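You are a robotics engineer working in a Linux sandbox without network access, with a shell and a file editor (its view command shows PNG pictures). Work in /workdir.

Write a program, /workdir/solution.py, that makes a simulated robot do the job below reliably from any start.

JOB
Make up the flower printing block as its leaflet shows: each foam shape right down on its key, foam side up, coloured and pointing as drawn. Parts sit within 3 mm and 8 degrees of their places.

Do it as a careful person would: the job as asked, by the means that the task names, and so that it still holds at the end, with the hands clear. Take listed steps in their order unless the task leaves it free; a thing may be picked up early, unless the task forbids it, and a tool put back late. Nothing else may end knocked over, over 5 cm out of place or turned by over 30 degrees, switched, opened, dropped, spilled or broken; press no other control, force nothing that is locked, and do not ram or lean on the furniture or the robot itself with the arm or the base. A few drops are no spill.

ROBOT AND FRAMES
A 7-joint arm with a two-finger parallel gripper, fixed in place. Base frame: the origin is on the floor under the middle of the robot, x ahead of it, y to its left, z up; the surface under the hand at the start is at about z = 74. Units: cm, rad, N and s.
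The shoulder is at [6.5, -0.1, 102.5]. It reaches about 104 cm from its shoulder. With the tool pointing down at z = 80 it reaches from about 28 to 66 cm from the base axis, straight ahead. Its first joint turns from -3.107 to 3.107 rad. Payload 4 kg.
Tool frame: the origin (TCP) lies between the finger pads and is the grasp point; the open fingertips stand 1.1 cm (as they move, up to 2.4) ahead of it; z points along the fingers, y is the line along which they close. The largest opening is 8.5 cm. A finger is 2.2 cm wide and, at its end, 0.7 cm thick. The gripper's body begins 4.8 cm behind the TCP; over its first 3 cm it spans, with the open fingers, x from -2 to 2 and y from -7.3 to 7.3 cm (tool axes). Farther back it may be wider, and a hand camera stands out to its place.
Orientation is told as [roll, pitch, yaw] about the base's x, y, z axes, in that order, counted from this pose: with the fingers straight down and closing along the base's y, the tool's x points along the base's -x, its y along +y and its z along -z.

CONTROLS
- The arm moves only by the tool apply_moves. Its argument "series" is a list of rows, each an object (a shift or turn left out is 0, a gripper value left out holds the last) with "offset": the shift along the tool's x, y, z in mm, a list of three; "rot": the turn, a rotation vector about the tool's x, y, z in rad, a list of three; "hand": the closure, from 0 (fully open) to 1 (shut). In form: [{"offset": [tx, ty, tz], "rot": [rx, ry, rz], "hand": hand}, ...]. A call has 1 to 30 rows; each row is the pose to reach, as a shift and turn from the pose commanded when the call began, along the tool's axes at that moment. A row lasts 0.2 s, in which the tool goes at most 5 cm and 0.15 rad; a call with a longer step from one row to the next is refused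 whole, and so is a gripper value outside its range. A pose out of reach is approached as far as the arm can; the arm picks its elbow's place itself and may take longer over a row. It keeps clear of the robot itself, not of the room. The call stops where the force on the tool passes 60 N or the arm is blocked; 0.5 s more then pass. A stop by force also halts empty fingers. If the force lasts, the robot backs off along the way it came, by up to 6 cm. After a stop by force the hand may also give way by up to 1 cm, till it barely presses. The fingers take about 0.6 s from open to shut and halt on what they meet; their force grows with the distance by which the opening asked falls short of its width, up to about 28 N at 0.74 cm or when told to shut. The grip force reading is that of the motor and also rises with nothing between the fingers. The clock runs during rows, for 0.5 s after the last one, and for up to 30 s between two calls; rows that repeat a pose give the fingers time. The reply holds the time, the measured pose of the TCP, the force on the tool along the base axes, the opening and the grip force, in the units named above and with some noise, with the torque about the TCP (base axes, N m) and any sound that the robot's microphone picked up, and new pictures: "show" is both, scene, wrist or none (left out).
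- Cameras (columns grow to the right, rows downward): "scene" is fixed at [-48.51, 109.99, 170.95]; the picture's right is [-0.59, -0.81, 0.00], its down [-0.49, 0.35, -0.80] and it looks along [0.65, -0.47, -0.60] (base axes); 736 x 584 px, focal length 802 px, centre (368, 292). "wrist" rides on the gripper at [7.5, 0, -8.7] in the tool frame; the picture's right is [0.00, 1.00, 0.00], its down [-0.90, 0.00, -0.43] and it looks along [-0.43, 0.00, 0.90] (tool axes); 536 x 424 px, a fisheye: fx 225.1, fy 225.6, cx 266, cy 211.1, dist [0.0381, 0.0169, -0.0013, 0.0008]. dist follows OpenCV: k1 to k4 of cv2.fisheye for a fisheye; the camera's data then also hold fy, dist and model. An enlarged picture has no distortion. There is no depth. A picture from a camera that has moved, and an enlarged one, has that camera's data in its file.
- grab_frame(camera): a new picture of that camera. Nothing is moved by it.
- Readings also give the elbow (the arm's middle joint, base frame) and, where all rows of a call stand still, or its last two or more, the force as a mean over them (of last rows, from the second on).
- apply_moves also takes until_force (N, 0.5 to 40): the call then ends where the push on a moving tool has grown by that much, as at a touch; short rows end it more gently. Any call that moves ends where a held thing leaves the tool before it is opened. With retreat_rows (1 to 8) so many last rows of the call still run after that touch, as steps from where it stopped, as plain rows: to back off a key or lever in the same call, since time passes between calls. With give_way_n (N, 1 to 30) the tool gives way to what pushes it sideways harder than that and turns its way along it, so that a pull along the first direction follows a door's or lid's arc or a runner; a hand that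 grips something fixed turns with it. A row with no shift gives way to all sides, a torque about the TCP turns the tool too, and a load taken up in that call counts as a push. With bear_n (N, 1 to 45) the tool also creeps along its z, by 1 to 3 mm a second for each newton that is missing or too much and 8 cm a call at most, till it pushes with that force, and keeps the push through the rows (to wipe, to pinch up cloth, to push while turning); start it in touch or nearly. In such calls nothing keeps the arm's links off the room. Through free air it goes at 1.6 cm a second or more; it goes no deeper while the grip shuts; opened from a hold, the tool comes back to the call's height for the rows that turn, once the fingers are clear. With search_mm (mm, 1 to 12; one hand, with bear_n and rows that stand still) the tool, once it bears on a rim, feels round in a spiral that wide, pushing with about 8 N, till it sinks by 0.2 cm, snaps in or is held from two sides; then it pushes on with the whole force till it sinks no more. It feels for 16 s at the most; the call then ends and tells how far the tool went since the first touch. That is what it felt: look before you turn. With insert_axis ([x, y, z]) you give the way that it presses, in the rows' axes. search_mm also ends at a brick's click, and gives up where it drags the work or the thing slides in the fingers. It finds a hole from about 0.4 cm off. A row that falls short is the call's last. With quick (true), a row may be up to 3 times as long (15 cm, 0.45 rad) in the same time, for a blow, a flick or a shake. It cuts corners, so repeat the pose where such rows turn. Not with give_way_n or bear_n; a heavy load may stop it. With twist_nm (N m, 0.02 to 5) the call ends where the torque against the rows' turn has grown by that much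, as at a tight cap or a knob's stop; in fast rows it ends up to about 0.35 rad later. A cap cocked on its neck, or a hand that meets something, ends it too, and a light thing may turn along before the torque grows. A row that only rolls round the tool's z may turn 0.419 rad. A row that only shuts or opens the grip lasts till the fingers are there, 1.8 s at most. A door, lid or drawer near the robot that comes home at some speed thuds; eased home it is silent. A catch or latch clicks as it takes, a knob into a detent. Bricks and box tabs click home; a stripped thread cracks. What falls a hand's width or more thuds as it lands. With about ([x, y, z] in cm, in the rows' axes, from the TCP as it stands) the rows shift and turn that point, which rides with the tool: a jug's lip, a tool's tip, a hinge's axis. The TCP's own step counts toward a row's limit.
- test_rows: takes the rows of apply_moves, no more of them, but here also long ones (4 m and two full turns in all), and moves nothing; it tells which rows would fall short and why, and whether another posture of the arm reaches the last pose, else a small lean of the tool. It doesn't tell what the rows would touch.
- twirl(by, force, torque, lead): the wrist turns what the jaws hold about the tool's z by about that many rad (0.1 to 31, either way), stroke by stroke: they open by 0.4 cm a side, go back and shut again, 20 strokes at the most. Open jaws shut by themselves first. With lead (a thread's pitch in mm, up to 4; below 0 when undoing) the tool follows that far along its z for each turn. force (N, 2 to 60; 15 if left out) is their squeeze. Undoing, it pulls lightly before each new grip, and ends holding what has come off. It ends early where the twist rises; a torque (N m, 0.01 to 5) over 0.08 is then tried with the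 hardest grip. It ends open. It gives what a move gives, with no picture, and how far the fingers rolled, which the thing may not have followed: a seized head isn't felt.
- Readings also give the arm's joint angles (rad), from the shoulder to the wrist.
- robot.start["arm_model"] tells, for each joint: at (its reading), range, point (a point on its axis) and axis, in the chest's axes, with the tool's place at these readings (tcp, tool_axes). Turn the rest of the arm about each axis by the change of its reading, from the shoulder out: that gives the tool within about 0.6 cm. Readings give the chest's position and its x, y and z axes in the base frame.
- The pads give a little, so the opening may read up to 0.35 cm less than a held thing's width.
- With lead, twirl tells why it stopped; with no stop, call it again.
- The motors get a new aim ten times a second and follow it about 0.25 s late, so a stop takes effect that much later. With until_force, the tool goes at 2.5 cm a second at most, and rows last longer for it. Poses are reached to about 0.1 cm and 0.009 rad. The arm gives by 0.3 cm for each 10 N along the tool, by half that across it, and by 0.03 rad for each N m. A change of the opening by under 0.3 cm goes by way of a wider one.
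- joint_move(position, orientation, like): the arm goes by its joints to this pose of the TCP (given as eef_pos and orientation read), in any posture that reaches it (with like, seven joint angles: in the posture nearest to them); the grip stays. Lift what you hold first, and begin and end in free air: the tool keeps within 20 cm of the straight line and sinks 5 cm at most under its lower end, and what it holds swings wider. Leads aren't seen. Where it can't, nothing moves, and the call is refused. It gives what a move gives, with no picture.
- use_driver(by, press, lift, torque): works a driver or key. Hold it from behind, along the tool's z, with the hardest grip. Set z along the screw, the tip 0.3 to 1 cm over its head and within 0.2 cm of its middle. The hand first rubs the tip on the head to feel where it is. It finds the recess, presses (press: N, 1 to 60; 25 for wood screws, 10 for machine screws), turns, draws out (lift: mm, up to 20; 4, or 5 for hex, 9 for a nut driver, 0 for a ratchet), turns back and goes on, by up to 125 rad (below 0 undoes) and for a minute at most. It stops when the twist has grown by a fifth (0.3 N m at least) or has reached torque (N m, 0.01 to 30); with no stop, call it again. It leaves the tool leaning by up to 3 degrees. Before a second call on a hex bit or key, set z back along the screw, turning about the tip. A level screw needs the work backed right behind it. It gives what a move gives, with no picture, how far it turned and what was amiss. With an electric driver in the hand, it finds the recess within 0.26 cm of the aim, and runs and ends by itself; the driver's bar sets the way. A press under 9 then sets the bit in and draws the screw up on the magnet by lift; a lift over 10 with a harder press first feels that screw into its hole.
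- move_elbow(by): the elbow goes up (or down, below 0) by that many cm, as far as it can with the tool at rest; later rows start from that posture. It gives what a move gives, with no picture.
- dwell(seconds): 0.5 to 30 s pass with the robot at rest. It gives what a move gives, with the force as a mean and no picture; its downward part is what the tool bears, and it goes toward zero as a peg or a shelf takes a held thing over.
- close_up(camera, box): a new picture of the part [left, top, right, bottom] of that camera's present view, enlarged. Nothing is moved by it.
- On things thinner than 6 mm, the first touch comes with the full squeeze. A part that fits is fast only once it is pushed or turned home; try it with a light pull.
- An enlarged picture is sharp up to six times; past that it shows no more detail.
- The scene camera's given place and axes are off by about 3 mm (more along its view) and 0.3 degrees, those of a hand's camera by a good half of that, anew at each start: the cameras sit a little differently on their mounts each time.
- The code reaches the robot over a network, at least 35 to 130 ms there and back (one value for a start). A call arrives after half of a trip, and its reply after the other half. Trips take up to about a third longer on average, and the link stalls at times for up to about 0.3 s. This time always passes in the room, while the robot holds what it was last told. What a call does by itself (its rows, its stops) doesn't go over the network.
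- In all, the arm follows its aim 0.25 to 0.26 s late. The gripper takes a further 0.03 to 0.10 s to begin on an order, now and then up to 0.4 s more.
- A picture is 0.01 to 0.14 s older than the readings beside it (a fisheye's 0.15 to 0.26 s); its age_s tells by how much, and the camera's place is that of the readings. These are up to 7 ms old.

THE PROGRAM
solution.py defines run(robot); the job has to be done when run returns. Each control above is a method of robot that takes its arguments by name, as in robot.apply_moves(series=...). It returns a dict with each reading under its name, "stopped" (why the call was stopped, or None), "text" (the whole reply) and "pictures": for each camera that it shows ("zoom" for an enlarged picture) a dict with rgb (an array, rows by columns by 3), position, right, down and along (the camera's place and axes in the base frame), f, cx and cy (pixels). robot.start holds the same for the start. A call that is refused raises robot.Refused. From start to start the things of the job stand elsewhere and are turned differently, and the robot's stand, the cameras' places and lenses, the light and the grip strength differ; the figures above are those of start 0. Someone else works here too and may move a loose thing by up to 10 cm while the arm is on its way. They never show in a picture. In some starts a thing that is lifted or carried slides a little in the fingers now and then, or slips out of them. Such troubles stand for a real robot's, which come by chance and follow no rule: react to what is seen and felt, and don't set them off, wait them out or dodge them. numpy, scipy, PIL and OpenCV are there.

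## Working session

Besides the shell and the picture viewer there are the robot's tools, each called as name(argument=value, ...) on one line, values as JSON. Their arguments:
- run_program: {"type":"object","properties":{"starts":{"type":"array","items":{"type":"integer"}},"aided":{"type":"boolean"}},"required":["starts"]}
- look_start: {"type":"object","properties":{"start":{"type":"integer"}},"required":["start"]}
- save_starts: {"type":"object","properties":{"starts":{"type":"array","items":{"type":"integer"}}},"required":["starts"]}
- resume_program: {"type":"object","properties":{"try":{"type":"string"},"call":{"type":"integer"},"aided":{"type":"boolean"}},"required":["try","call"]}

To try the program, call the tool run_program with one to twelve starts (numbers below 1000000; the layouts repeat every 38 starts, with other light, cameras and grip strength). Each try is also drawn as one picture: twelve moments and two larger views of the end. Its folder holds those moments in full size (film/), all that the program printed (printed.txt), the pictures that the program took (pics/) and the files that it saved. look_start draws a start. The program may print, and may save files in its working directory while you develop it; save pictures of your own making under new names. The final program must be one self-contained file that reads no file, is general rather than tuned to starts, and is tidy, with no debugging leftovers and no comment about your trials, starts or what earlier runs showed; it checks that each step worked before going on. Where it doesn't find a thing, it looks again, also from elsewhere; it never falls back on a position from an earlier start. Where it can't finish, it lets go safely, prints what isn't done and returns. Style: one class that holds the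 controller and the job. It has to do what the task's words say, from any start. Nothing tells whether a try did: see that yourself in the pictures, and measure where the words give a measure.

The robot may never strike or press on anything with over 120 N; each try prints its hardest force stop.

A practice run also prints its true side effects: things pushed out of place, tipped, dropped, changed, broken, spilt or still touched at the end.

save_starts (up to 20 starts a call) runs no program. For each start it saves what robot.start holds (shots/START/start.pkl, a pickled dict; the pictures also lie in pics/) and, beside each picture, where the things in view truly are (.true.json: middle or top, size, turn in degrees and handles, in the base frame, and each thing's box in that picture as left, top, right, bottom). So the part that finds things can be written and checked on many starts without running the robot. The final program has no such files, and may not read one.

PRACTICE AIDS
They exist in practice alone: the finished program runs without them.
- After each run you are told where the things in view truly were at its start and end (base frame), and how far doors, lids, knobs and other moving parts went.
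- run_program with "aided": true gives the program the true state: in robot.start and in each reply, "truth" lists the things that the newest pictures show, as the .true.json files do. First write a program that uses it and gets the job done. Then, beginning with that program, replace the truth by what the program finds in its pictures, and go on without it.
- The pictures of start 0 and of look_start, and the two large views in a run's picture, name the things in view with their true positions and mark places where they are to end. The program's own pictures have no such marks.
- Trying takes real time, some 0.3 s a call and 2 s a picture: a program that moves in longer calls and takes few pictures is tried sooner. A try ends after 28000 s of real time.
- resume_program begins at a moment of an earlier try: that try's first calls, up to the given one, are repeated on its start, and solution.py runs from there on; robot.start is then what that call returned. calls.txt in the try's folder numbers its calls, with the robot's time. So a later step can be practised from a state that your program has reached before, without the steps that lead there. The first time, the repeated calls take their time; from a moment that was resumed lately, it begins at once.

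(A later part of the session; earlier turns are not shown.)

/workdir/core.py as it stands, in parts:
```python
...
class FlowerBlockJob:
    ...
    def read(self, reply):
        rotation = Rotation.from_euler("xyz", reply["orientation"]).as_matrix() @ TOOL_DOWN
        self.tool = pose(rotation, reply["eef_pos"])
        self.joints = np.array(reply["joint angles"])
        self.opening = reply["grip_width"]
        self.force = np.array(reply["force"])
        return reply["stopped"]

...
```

```bash
cd /workdir && sed -n 860,1200p core.py
```

```text
                if count and not piece.blobs:
                    return None
            piece.pose = self.solve_pose(kind, piece.blobs, any_side=True)
            self.settle(piece)
            rival = ALIKE_IN_COLOUR.get(kind)
            if rival and piece.match < self.overlap(
                    rival, self.solve_pose(rival, piece.blobs, any_side=True), piece.blobs):
                self.add_sighting(rival, position, 1.0)
                return None
        gap = self.over_ground(self.height_map(), transform(piece.pose, SHAPES[kind].corners)).min()
        return piece if self.is_credible(piece) and -1.2 < gap < 1.5 else None

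    @staticmethod
    def is_credible(piece):
        return piece.match > (0.75 if tilt_of(piece.pose) < 2.0 else 0.55)

    def pockets(self, view, z):
        """Where a dark slot shows in light wood, and is no key: the backs of pieces that lie foam down."""
        def ball(width):
            size = int(width * view.f / (view.pose[2, 3] - z)) | 1
            return cv2.getStructuringElement(cv2.MORPH_ELLIPSE, (max(size, 3),) * 2)

        hue, saturation, light = cv2.split(view.hsv)
        wooden = (20 < hue) & (hue < 50) & (0.2 < saturation) & (saturation < 0.58) & (view.hidden == 0)
        dark = (light < 0.65 * cv2.morphologyEx(light, cv2.MORPH_CLOSE, ball(1.1))).astype(np.uint8)
        keys = transform(self.block, [place.key[:3, 3] for place in self.places])
        for contour in cv2.findContours(dark, cv2.RETR_EXTERNAL, cv2.CHAIN_APPROX_NONE)[0]:
            middle, sides, _ = cv2.minAreaRect(self.on_plane(view, contour[:, 0], z)[:, :2].astype("float32"))
            on_face = self.on_plane(view, contour[:, 0].mean(0), self.block[2, 3] + KEY_HEIGHT / 2)
            if 0.9 < max(sides) < 1.9 and 0.3 < min(sides) < 0.9 and norm(keys - on_face, axis=1).min() > 1.2:
                patch = cv2.drawContours(np.zeros_like(dark), [contour], 0, 1, cv2.FILLED)
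                if wooden[cv2.dilate(patch, ball(0.6)) > patch].mean() > 0.85:
                    yield np.r_[middle, z]

    def note_sightings(self, view):
        """Remember the loose shapes that this picture may show."""
        z = self.block[2, 3] + BOARD_Z + 1.0
        for position in self.pockets(view, z):
            x, y, _ = transform(inv(self.block), position)
            for kind in SHAPES if abs(x) < 36 and -22 < y < 28 else ():
                self.add_sighting(kind, position, 1.8)
        for kind, shape in SHAPES.items():
            for blob in self.blobs(view, kind, z, hue_slack=60):
                x, y, _ = transform(inv(self.block), blob.position)
                if abs(x) < BLOCK_HALF[0] and abs(y) < BLOCK_HALF[1]:
                    blob.position = self.on_plane(view, blob.pixel, self.block[2, 3] + 2 * HALF_THICK)[0]
                if abs(x) > 46 or not -26 < y < 33 or self.is_placed(kind, blob.position):
                    continue
                solidity = blob.area / cv2.contourArea(cv2.convexHull(blob.outline))
                # From afar, the narrow band of a piece on edge takes on some of the wood's hue.
                hue_doubt = min((blob.off_hue / 14) ** 2, 1.0 if blob.area < 0.4 * shape.area else np.inf)
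                doubt = (0.5 * abs(np.log(blob.area / shape.area / 1.1)) + 4 * (1 - solidity)
                         + hue_doubt + (not blob.whole)
                         + 0.15 * max(0, abs(x) - BOARD_HALF[0] - 2))
                self.add_sighting(kind, blob.position, doubt)

    def add_sighting(self, kind, position, doubt):
        same = [each for each in self.sightings if each.kind == kind and norm(each.position - position) < 3]
        if all(doubt <= each.doubt for each in same):
            self.sightings = [each for each in self.sightings if not any(each is other for other in same)]
            self.sightings.append(SimpleNamespace(kind=kind, position=position, doubt=doubt))

    def survey(self, round_number=0):
        """Look over the whole work area; later rounds look from other sides."""
        self.sightings = []
        aside = np.r_[arc([round_number * 125], 12.0 * bool(round_number))[0], 0]
        for x, y in ((-25, -9), (-25, 14), (0, 17), (25, 14), (25, -9), (0, -9)):
            point = transform(self.block, [x, y, BOARD_Z])
            with suppress(*self.troubles):
                self.note_sightings(self.look(point, 21.0, 32.0, aside=aside, opening=FULL_OPENING))

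    def find(self, kind):
        """A loose piece of this kind, closely seen."""
        for round_number in range(4):
            if round_number:
                self.survey(round_number - 1)
            for _ in range(5):
                likely = [each for each in self.sightings
                          if each.kind == kind and each.doubt < 2 + 2 * round_number]
                if not likely:
                    break
                here = self.tool[:3, 3]
                sighting = min(likely, key=lambda each: each.doubt + 0.004 * norm(each.position - here))
                self.sightings = [each for each in self.sightings if each is not sighting]
                piece = self.inspect(kind, sighting.position)
                if piece:
                    return piece
                if sighting.doubt < 1:
                    self.note_sightings(self.look(sighting.position, 18.0, 30.0))
        return None

    # ------------------------------------------------------------------ planning grasps

    @staticmethod
    def grips(shape, up):
        """The ways to pinch a shape, in its frame: the closing axis, the width and the points touched.

        One that stands on edge, as `up` tells, can also be pinched by its top, across its thickness."""
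        narrowest = np.ptp(shape.outline[:, 1])
        levels = np.linspace(-HALF_THICK, HALF_THICK, 14)
        found = []
        for normal in [*shape.normals, np.array([1.0, 0.0])]:
            if any(abs(normal @ grip.axis[:2]) > 0.999 for grip in found):
                continue
            tangent = np.array([-normal[1], normal[0]])
            depth, run = shape.outline @ normal, shape.outline @ tangent
            spans = [run[depth > depth.max() - 0.01], run[depth < depth.min() + 0.01]]
            low, high = max(span.min() for span in spans), min(span.max() for span in spans)
            width = np.ptp(depth)
            skew = max(0, low - high) / width
            if skew > 0.25:
                continue
            middle = (low + high) / 2
            touched = [np.array([[*(side * normal + np.clip(middle, span.min(), span.max()) * tangent), z]
                                 for z in levels]) for side, span in zip((depth.max(), depth.min()), spans)]
            firm = high - low > 0.2 and width < narrowest + 0.05
            found.append(SimpleNamespace(
                axis=np.r_[normal, 0], width=width, touched=touched, firm=firm,
                cost=0.0 if firm else 0.4 + 0.4 * (high - low < 0.2) + 6 * skew))
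        if abs(up[2]) < 0.6:
            rise = shape.outline @ unit(up[:2])
            top = shape.outline[rise > rise.max() - 0.1].mean(0)
            band = top - np.outer(np.linspace(0, 0.7, 14), unit(up[:2]))
            found.append(SimpleNamespace(axis=UP, width=2 * HALF_THICK, firm=False, cost=0.0,
                                         touched=[at_height(band, HALF_THICK), at_height(band, -HALF_THICK)]))
        return found

    @staticmethod
    def by_thickness(hold):
        return abs(hold[1, 2]) > 0.7

    def set_down_leans(self, kind, hold, width):
        """Ways to lean the hand so that the held piece comes down as nearly foam up as may be:
        costs, and the directions in the tool frame that then point up."""
        shape = SHAPES[kind]
        if self.by_thickness(hold):
            # It is stood on one of its long sides, and then pushed over; a squat one only slides.
            sides = at_height(shape.normals[shape.lengths > shape.lengths.max() / 2], 0)
            ups = np.array([unit(up * [1, 0, 1]) for up in -sides @ hold[:3, :3].T])
            lean = np.arccos(np.clip(-ups[:, 2], -1, 1))
            return 7 * shape.squat + 3 * lean ** 2 + 100 * (lean > 1.15), ups
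        normal, corners = hold[:3, 2], shape.corners @ hold[:3, :3].T
        leans = np.vstack([arc(np.arange(0, 360, 10), angle) for angle in np.radians(np.arange(4, 66, 4))])
        ups = np.vstack([normal, -UP, Rotation.from_rotvec(at_height(leans, 0)).apply(-UP)])
        left = np.arccos(np.clip(ups @ normal, -1, 1))
        lean = np.arccos(np.clip(-ups[:, 2], -1, 1))

        # Let go, it falls flat if its weight lies behind the corner on which it stands.
        foot = corners[(corners @ ups.T).argmin(0)]
        weight = hold[:3, :3] @ shape.pocket / 2
        downhill = (normal - np.cos(left)[:, None] * ups) / np.maximum(np.sin(left), 1e-6)[:, None]
        behind = np.where(left < 0.3, 1.0, ((foot - weight) * downhill).sum(1) * (left < 1.5))

        # How far it has to drop if the hand comes down first.
        hand = np.vstack([self.hand_points(width), self.hand_points(width + 2 * RELEASE)])
        margin = 0.08 + 0.12 * np.maximum(0, -hand[:, 2:])
        drop = ((foot + hold[:3, 3]) * ups).sum(1) - (hand @ ups.T - margin).min(0)
        costs = (1.5 * left + 4 * np.maximum(left - 1.5, 0) + 3 * np.clip(1 - behind / 0.3, 0, 1)
                 + 0.5 * lean ** 2 + 4 * np.maximum(drop, 0) + 100 * (lean > 1.15) + 100 * (drop > 0.6))
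        return costs, ups

    def grasp_attitudes(self, piece):
        """Every attitude of the hand worth trying on this piece, the most natural first."""
        rotation, found = piece.pose[:3, :3], []
        for grip in self.grips(SHAPES[piece.kind], rotation[2]):
            axis = rotation @ grip.axis
            if abs(axis[2]) > 0.7:
                continue
            middle = transform(piece.pose, np.mean(grip.touched, axis=(0, 1)))
            down = unit(axis * axis[2] - UP)
            square = np.arctan2(np.cross(down, -rotation[:, 2]) @ axis, -down @ rotation[:, 2])
            pitches = [*np.radians([0, 8, -8, 16, -16, 25, -25, 35, -35, 45, -45, 55, -55])]
            pitches += [square] * int(0.05 < abs(square) < 0.9)
            for pitch in pitches:
                for roll in np.radians([0, 7, -7, 14, -14]):
                    along = turn(pitch * axis) @ down
                    x_axis = np.cross(axis, along)
                    attitude = turn(roll * x_axis) @ np.c_[x_axis, axis, along]
                    cost = grip.cost + 0.8 * tilt_of(-attitude) + 5 * abs(roll)
                    direct = piece.flat and grip.firm and roll == 0 and abs(pitch) < 0.15
                    cost += 0.8 * (pitch != 0) if direct else 2.0
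                    for flip in (1, -1):
                        found.append(SimpleNamespace(grip=grip, middle=middle, direct=direct, cost=cost,
                                                     attitude=attitude * [flip, flip, 1]))
        return sorted(found, key=lambda each: each.cost)

    def deepest_grasp(self, piece, option, heights):
        """The best free place for the fingers in this attitude, with its cost; None if there is none."""
        grip, attitude = option.grip, option.attitude
        touched = [(transform(piece.pose, side) - option.middle) @ attitude for side in grip.touched]
        tip = self.tip(grip.width)
        lowest = min(side[:, 2].max() for side in touched)
        places = np.array([(x, 0, lowest - short - tip) for x in (0, 0.4, -0.4, 0.8, -0.8)
                           for short in np.arange(0.0, 1.3, 0.05)])
        reach = np.min([np.where(abs(side[:, 0] - places[:, :1]) < 1.0,
                                 np.clip(places[:, 2:] + tip - side[:, 2], 0, 1), 0).max(1)
                        * np.mean((abs(side[:, 0] - places[:, :1]) < 1.0), axis=1) ** 0.5
                        for side in touched], axis=0)
        best = None
        for room, clearance, penalty in ((0.7, 0.18, 0.0), (0.35, 0.18, 0.5), (0.3, 0.04, 1.5)):
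            opening = min(grip.width + 2 * room, FULL_OPENING)
            hand = np.vstack([self.hand_points(opening), self.hand_points(grip.width)])
            margin = clearance + 0.15 * np.maximum(0, -hand[:, 2])
            points = option.middle + (places[:, None] + hand) @ attitude.T
            free = (self.over_ground(heights, points) > margin).all(1) & (reach > 0.28)
            costs = penalty + 5 * (1 - reach) ** 1.5 + 1.5 * places[:, 0] ** 2 - 0.01 * places[:, 2]
            for i in np.flatnonzero(free):
                if best is None or costs[i] < best.cost:
                    best = SimpleNamespace(
                        tool=pose(attitude, option.middle + attitude @ places[i]), cost=costs[i],
                        opening=opening, width=grip.width, direct=option.direct and reach[i] > 0.8)
        return best

    def plan_grasps(self, piece, place):
        """Grasps for this piece, best first. A direct one also suits setting it on its key."""
        heights, spin, plans = self.obstacle_map(piece), self.spin(), []
        for option in self.grasp_attitudes(piece):
            if len(plans) >= 6 and option.cost > sorted(plan.cost for plan in plans)[1]:
                break
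            rough = pose(option.attitude, option.middle - 1.9 * option.attitude[:, 2])
            if not all(self.in_reach(each, most_twist=np.pi) for each in (rough, self.backed_off(rough))):
                continue
            plan = self.deepest_grasp(piece, option, heights)
            if plan is None:
                continue
            hold = inv(plan.tool) @ piece.pose
            plan.direct = plan.direct and bool(self.seating_poses(place, hold))
            plan.cost += option.cost + 0.12 * abs(self.to_polar(plan.tool)[3] - spin)
            plan.cost += 2.0 * (not self.in_reach(rough))
            if plan.direct:
                plan.cost += 0.05 * min(abs(self.to_polar(each)[3] - self.to_polar(plan.tool)[3])
                                        for each in self.seating_poses(place, hold))
            else:
                plan.cost += 2 * option.direct + self.set_down_leans(piece.kind, hold, plan.width)[0].min()
            plans.append(plan)
        return sorted(plans, key=lambda plan: plan.cost)

    @staticmethod
    def backed_off(tool, distance=3.2):
        return shifted(tool, -distance * tool[:3, 2])

    def seating_poses(self, place, hold, spare=0.3):
        """The reachable tool poses that put the held piece on its key."""
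        symmetry = SHAPES[place.kind].symmetry
        tools = [self.seat_of(place) @ level_pose([0, 0, 0], 2 * np.pi * i / symmetry) @ inv(hold)
                 for i in range(symmetry)]
        return [tool for tool in tools if self.in_reach(tool, spare, least_bend=0.22)]

    # ------------------------------------------------------------------ handling

    def pick(self, piece, place):
        """Take the piece up, and tell whether it can go straight to its key."""
        for _ in range(3):
            plans = self.plan_grasps(piece, place)[:8]
            plan = next((each for each in plans
                         if self.can_go(*self.way_to(self.backed_off(each.tool)), each.tool)), None)
            if plan is None:
                self.slide_clear(piece)
                raise RuntimeError("there was no room to grasp the " + piece.kind)
            self.travel(self.backed_off(plan.tool), plan.opening)
            before = piece.pose
            self.confirm(piece)
            change = inv(before) @ piece.pose
            if piece.flat and plan.direct or norm(change[:3, 3]) < 0.3 and tilt_of(change) < 0.1:
                break
        grasp = piece.pose @ inv(before) @ plan.tool
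        self.move(self.backed_off(grasp, 1.8))
        if self.feel(grasp, force=5.0, step=0.3):
            if (grasp[:3, 3] - self.tool[:3, 3]) @ grasp[:3, 2] > 0.35:
                raise RuntimeError("the fingers met something on the way down")
            self.move(self.backed_off(self.tool, 0.15))
        hold = inv(self.tool) @ piece.pose
        hold[1, 3] = (inv(grasp) @ piece.pose)[1, 3]
        self.set_opening(plan.width - SQUEEZE)
        if abs(self.opening - plan.width) > 0.35:
            raise RuntimeError("the fingers did not close on the " + piece.kind)
        self.held = SimpleNamespace(kind=piece.kind, pose=hold, width=self.opening)
        self.lift(self.obstacle_map(piece))
        return plan.direct and piece.flat

    def lift(self, heights):
        """Lift the held piece. Near the table's edge it first goes inward, only just clear of things."""
        load = np.vstack([transform(self.held.pose, SHAPES[self.held.kind].corners),
                          self.hand_points(self.opening)])
        to_go = max(0.0, SAFE_Y - transform(inv(self.block), self.aim[:3, 3])[1])
        path, rise = [], 0.0
        for distance in np.arange(0.0, to_go + 0.5):
            tool = shifted(self.aim, distance * self.block[:3, 1])
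            ahead = transform(tool, load) + np.arange(3)[:, None, None] * self.block[:3, 1]
            ground = heights if distance < 2 else np.maximum(heights, BOARD_Z + 2 * HALF_THICK)
            rise = max(rise, 0.7 - self.over_ground(ground, ahead).min())
            path.append(shifted(tool, rise * UP))
        self.move(*path, self.raised(path[-1]), step=1.5)

    def slide_clear(self, piece):
        """Draw a piece that the fingers can't get round into the open, with their tips on top of it."""
        heights, middle = self.obstacle_map(piece), piece.pose[:3, 3]
        spot = self.free_spots(middle)[0]

        def cost(way):
            crowding = np.mean(self.over_ground(heights, middle + way + at_height(disc(3.0), 0)) < 0)
            before, after = abs(transform(inv(self.block), [middle, middle + way])[:, 1])
            towards_edge = max(0, after - max(before, BOARD_HALF[1] - 1))
            return crowding + towards_edge + 0.03 * norm(middle + way - spot)

        way = min(at_height(arc(np.arange(0, 360, 30), 3.0), 0), key=cost)
        top = transform(piece.pose, SHAPES[piece.kind].corners)[:, 2].max()
        tool = pose(turn_onto(self.aim[:3, 2], -UP) @ self.aim[:3, :3], [*middle[:2], top + self.tip(0.0)])
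        self.travel(shifted(tool, 0.8 * UP), opening=0.0)
        if self.feel(shifted(tool, -1.2 * UP), force=2.0, step=0.15):
            self.command(self.route([shifted(self.aim, way)], step=0.3), bear_n=4)
        self.move(shifted(self.aim, 2.0 * UP), step=0.8)

    def confirm(self, piece):
        """Look once more from just above the piece, and refine its pose."""
        view = self.zoom(piece.pose[:3, 3], 4.5)
        blob = self.loose_blob(view, piece.kind, transform(piece.pose, 0.5 * UP), 2.0)
        if blob is None:
            if tilt_of(piece.pose) > 1.0:
                return
            raise RuntimeError("the %s is no longer where it was" % piece.kind)
        piece.blobs.append(blob)
        piece.pose = self.fit_shape(piece.kind, piece.pose, piece.blobs, [1, 1, 1, 0.5, 0.5, 0.5])
        self.settle(piece)
        if not self.is_credible(piece):
            raise RuntimeError("the %s is no longer where it was" % piece.kind)

    def see_hold(self):
        """Measure how the held piece sits in the fingers; tell whether it was seen well."""
        kind, hold = self.held.kind, self.held.pose
        corners = SHAPES[kind].corners
        view = self.zoom(transform(self.tool @ hold, 0.5 * UP), 4.0)
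        view.pose = inv(view.tool) @ view.pose
        around = self.hull(view, transform(hold, corners * [1.1, 1.2, 1] + 0.5 * np.sign(corners)))
        near = cv2.fillConvexPoly(np.zeros_like(view.hidden), around, 1)
        mask = cv2.morphologyEx(self.foam_mask(view, kind) * near, cv2.MORPH_OPEN, np.ones((5, 5), np.uint8))
        contours = cv2.findContours(mask, cv2.RETR_EXTERNAL, cv2.CHAIN_APPROX_NONE)[0]
        largest = sorted(contours, key=cv2.contourArea)[-1:]
        mask = cv2.drawContours(np.zeros_like(mask), largest, -1, 1, cv2.FILLED)
        border, _ = self.border(mask, view.hidden | (1 - near))
        if len(border) < 60:
```

```bash
cd /workdir && sed -n 1200,1500p core.py
```

```text
        if len(border) < 60:
            return False
        blobs = [SimpleNamespace(view=view, mask=mask, contour=border)]
        scales = (0.3, 0.1, 0.04, 0.02)
        kept = self.fit_shape(kind, hold, blobs, [0.5, 0.1, 0.01, 0.01, 0.01, 0.3], scales=scales)
        free = self.fit_shape(kind, kept, blobs, [1, 0.2, 0.3, 0.02, 0.3, 0.4], scales=scales)
        misfits = [self.mean_misfit(kind, each, blobs) for each in (kept, free)]
        slid = abs(free[2, 3] - kept[2, 3]) > 0.3 or tilt_of(inv(kept) @ free) > 0.06
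        found = free if slid and misfits[1] < misfits[0] - 0.006 else kept
        if min(misfits) > 0.05:
            return False
        across = transform(found, corners)[:, 1]
        self.held.pose = shifted(found, [0, -0.7 * (across.min() + across.max()) / 2, 0])
        return True

    def free_spots(self, near):
        """Places on the board, clear of the other shapes and of `near` itself, the nearest first."""
        spots = transform(self.block, [(side * x, y, BOARD_Z) for side in (1, -1)
                                       for x in (17, 19, 21, 23) for y in np.arange(-10, 11, 2.5)])
        others = np.array([each.position for each in self.sightings if each.doubt < 3] + [near])
        room = norm(spots[:, None, :2] - others[:, :2], axis=2).min(1)
        radius = norm((spots - self.shoulder)[:, :2], axis=1)
        costs = (3 * np.maximum(0, 8.0 - room) + 0.05 * norm(spots - near, axis=1)
                 + 0.3 * np.maximum(0, abs(radius - 47) - 10)
                 + 0.2 * np.maximum(0, -2 - transform(inv(self.block), spots)[:, 1]))
        return spots[np.argsort(costs)]

    def is_bare(self, spot):
        """Look whether the grey board is bare round this spot."""
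        view = self.look(spot, 6.0, 17.0, slant=0.0)
        held = transform(view.tool @ self.held.pose, 1.4 * SHAPES[self.held.kind].corners)
        cv2.fillConvexPoly(view.hidden, self.hull(view, held), 1)
        self.note_sightings(view)
        pixels = self.project(view, spot + at_height(disc(4.5), 0.5)).T[::-1]
        return np.sum(map_coordinates(view.hsv[..., 1] * (1 - view.hidden), pixels, order=0) > 0.28) < 4

    def laying_poses(self, spot):
        """Tool poses that set the held piece down at this spot, the best first.

        It is laid so that the next grip closes along the arm's direction, where the hand can come
        either way round: across its width, or for a squat one, which is rolled over, along its length.
        If that does not lead on, later attempts lay it in other directions."""
        kind, hold, width, spin = self.held.kind, self.held.pose, self.held.width, self.spin()
        costs, ups = self.set_down_leans(kind, hold, width)
        corners, hand = transform(hold, SHAPES[kind].corners), self.hand_points(width + 2 * RELEASE)
        heights, options = self.height_map(), []
        angle = SHAPES[kind].squat * np.pi / 2 + self.attempt // 3 * np.pi / 4
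        across = turn(angle * UP) @ unit((spot - self.shoulder) * [1, 1, 0])
        for i in [i for i in np.argsort(costs)[:12] if costs[i] < costs.min() + 50]:
            for yaw in np.radians(np.arange(0, 360, 20)):
                rotation = turn(yaw * UP) @ TOOL_DOWN @ turn_onto(ups[i], -UP)
                position = spot - rotation @ hold[:3, 3] * [1, 1, 0]
                position[2] -= (np.vstack([corners, hand]) @ rotation[2]).min()
                tool = pose(rotation, position)
                if (self.in_reach(tool) and self.in_reach(self.raised(self.backed_off(tool)))
                        and self.over_ground(heights, transform(tool, hand)).min() > -0.05):
                    polar = self.to_polar(tool)
                    askew = abs(across @ rotation @ hold[:3, 0])
                    cost = (costs[i] + 0.1 * abs(polar[3] - spin) + 2 * max(0, askew - 0.5)
                            + 0.4 * max(0, abs(polar[3]) - 2) * (1 + 3 * norm(polar[4:])))
                    options.append((cost, len(options), tool))
        return [tool for _, _, tool in sorted(options)]

    def set_down(self):
        """Lay the held piece on a free part of the board, foam up if the grip allows it."""
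        kind, taken = self.held.kind, []
        for spot in self.free_spots(self.tool[:3, 3]):
            if any(norm(spot - other) < 4 for other in taken) or not self.laying_poses(spot):
                continue
            taken.append(spot)
            tools = self.laying_poses(spot)[:6] if self.is_bare(spot) else []
            tool = next((each for each in tools
                         if self.can_go(*self.way_to(each), self.backed_off(each))), None)
            if tool is not None:
                break
        else:
            raise RuntimeError("no free place to lay the %s down" % kind)
        self.travel(shifted(tool, 1.0 * UP))
        self.feel(shifted(tool, -0.8 * UP), force=3.0, step=0.15)
        self.move(shifted(self.tool, 0.05 * UP))
        self.add_sighting(kind, spot + UP, -1.0)
        if self.by_thickness(self.held.pose):
            self.push_over()
        else:
            self.let_go()

    def push_over(self):
        """Tip the piece that stands between the fingers onto its back, with one pad against its foam."""
        shape, piece, opening = SHAPES[self.held.kind], self.tool @ self.held.pose, 5.5
        back = -np.sign(self.held.pose[1, 2]) * unit(self.tool[:3, 1] * [1, 1, 0])
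        floor = self.block[2, 3] + BOARD_Z
        height = np.ptp(transform(piece, at_height(shape.outline, 0))[:, 2])
        hinge = transform(piece, shape.pocket) * [1, 1, 0] + floor * UP + HALF_THICK * back
        touch = (height - 0.55) * UP - 2 * HALF_THICK * back
        upright = turn_onto(self.aim[:3, 2], -UP) @ self.aim[:3, :3]
        path = [pose(upright, hinge + turn(angle * np.cross(UP, back)) @ touch
                     + opening / 2 * back + self.tip(opening) * UP)
                for angle in np.radians(np.arange(0, 71, 5))]
        self.set_opening(opening)
        self.held = None
        self.move(shifted(path[0], -0.5 * back), step=0.8)
        self.feel(*path, force=6.0, step=0.3)
        self.move(shifted(self.aim, 2.0 * UP), step=0.8)

    def let_go(self):
        self.set_opening(self.opening + 2 * RELEASE)
        self.held = None
        self.move(self.backed_off(self.aim, 2.5), step=0.8)

    def press_on(self, tool):
        """Lower the held piece onto its key. Returns how far above its seat it came to rest."""
        clear = tool[2, 3] + KEY_HEIGHT + 0.35
        self.move(shifted(self.aim, max(0, clear - self.aim[2, 3]) * UP),
                  shifted(tool, (max(clear, self.aim[2, 3]) - tool[2, 3]) * UP))
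        self.feel(shifted(tool, -0.2 * UP), force=7.0, step=0.12)
        return self.tool[2, 3] - tool[2, 3]

    def work_in(self, tool):
        """Push a piece that has caught its key on home, or else feel round for the key with the piece
        bearing on it. Returns the gap that is left."""
        if self.tool[2, 3] - tool[2, 3] < KEY_HEIGHT - 0.1:
            self.feel(shifted(tool, -0.4 * UP), force=12.0, step=0.1)
        if self.tool[2, 3] - tool[2, 3] > SEATED_GAP:
            self.command([self.aim] * 3, bear_n=10, search_mm=3)
        return self.tool[2, 3] - tool[2, 3]

    def seat(self, place):
        """Set the held piece on its key and let go; tell whether it went down."""
        def nearest_first(spare):
            return sorted(self.seating_poses(place, self.held.pose, spare),
                          key=lambda each: abs(self.to_polar(each)[3] - self.spin()))

        tools = nearest_first(0.25)
        if tools:
            self.travel(shifted(tools[0], 1.9 * UP))
            tools = self.see_hold() and nearest_first(0.18)
        if not tools or tilt_of(-tools[0]) > 0.22:
            return False
        if place.kind == "centre":
            # Its slot can't be seen from above, but lies along a pair of corners: try each pair.
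            onward = [-np.sign(self.spin()) * (self.to_polar(each)[3] - self.spin()) for each in tools]
            tools = [tools[i] for i in np.argsort(onward) if -0.16 < onward[i] < np.pi - 0.16]
        else:
            tools = tools[:1]
        gaps = []
        for tool in tools:
            gaps.append(self.press_on(tool))
            if gaps[-1] < KEY_HEIGHT - 0.15:
                break
        tool, gap = tools[int(np.argmin(gaps))], gaps[-1]
        if gap > min(gaps):
            gap = self.press_on(tool)
        if SEATED_GAP < gap < KEY_HEIGHT + 0.3:
            gap = self.work_in(tool)
        if gap > SEATED_GAP:
            self.move(shifted(self.aim, 1.5 * UP))
            return False
        self.feel(shifted(self.aim, -0.6 * UP), force=8.0, step=0.1)
        self.let_go()
        return True

    # ------------------------------------------------------------------ the job

    def is_seated(self, place, views):
        """Whether these views show the right shape lying level on the block's face, over this key."""
        seat = self.seat_of(place)
        top = transform(seat, HALF_THICK * UP)
        blobs = []
        for view in views:
            near = [blob for blob in self.blobs(view, place.kind, top[2]) if norm(blob.position - top) < 1.5]
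            blobs += [max(near, key=lambda blob: blob.area)] if near else []
        if len(blobs) < len(views):
            return False
        found = self.fit_shape(place.kind, seat, blobs, [1, 1, 0.5, 1e-4, 1e-4, 0.5])
        error = inv(seat) @ found
        heading = 0.0 if place.kind == "centre" else abs(yaw_of(error))
        misfit = self.mean_misfit(place.kind, found, blobs)
        return bool(norm(error[:2, 3]) < 0.3 and error[2, 3] < 0.2 and heading < 0.13 and misfit < 0.06)

    def check_places(self, places):
        """Look at these places from two sides, and note which of them hold their shapes properly."""
        middle = np.mean([self.seat_of(place)[:3, 3] for place in places], axis=0)
        radius = 4.0 + max(norm(self.seat_of(place)[:3, 3] - middle) for place in places)
        across = unit(np.cross(UP, middle - self.shoulder))
        views = [self.look(middle, radius, 16 + radius, aside=side * (6 + radius / 3) * across, opening=6.0)
                 for side in (1, -1)]
        self.recheck_block()
        for place in places:
            place.done = self.is_seated(place, views)
            if not place.done:
                self.add_sighting(place.kind, transform(self.seat_of(place), HALF_THICK * UP), -1.0)

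    def fill(self, place, piece):
        """Take the piece and set it on its key, or else lay it ready for a better grip."""
        if not self.pick(piece, place):
            self.see_hold()
            self.set_down()
        elif self.seat(place):
            self.check_places([place])
        else:
            self.set_down()
            self.recheck_block()

    def free_hand(self):
        """Put down what the hand holds, without dropping it, and draw the hand clear."""
        if self.held and self.opening > self.held.width - SQUEEZE / 2:
            try:
                self.set_down()
            except self.troubles:
                floor = self.block[2, 3] + TABLE_Z + self.tip(self.opening)
                self.feel(shifted(self.aim, (floor - self.aim[2, 3]) * UP), force=4.0, step=0.3)
        self.held = None
        self.let_go()

    def recover(self, kind):
        """After a mishap: free the hand, and look where the piece has got to."""
        point = self.tool[:3, 3] * [1, 1, 0] + (self.block[2, 3] - 0.5) * UP
        self.free_hand()
        for aside in ((0, 0, 0), *at_height(arc([0, 120, 240], 14.0), 0)):
            view = self.look(point, 15.0, 26.0, aside=aside, opening=FULL_OPENING)
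            self.note_sightings(view)
            blob = self.loose_blob(view, kind, point, 13.0)
            if blob:
                self.add_sighting(kind, blob.position, -0.5)
                break
        self.recheck_block()

    def complete(self, place):
        """Work at one place until its shape is seen to sit there."""
        for attempt in range(ATTEMPTS):
            if place.done:
                return
            self.attempt = attempt
            try:
                if self.held:
                    self.free_hand()
                piece = self.find(place.kind)
                if piece is None:
                    print("No loose %s is to be seen." % place.kind)
                    return
                self.fill(place, piece)
            except self.troubles as trouble:
                print("Trying again: %s." % trouble)
                with suppress(*self.troubles):
                    self.recover(place.kind)

    def prepare(self):
        """Find the block and check the hand camera against it; tell whether that succeeded."""
        for _ in range(3):
            try:
                self.find_block()
                self.calibrate()
                return True
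            except self.troubles as trouble:
                print("Looking again: %s." % trouble)
        return False

    def do_step(self, places):
        """Fill the places of one step of the leaflet, look them over, and make good what is amiss."""
        for _ in range(2):
            for place in places:
                self.complete(place)
            with suppress(*self.troubles):
                self.check_places(places)
            if all(place.done for place in places):
                return

    def run(self):
        if self.prepare():
            self.survey()
            # The second pass checks that the later work has left the earlier as it was.
            for places in self.steps + self.steps[:-1]:
                self.do_step(places)
        with suppress(*self.troubles):
            if self.held:
                self.free_hand()
            self.rise_to(self.face_height + 18)
        missing = [place.kind for place in self.places if not place.done]
        print("Not done: " + ", ".join(missing) if missing else "All shapes are on their keys.")


def run(robot):
    FlowerBlockJob(robot).run()
```

```bash
cd /workdir
cp core.py solution.py && python -c "import ast;ast.parse(open('solution.py').read())" && grep -n "open(\|pickle\|truth" solution.py; cmp core.py dev/core_v8.py
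```

```text
(no output)
```

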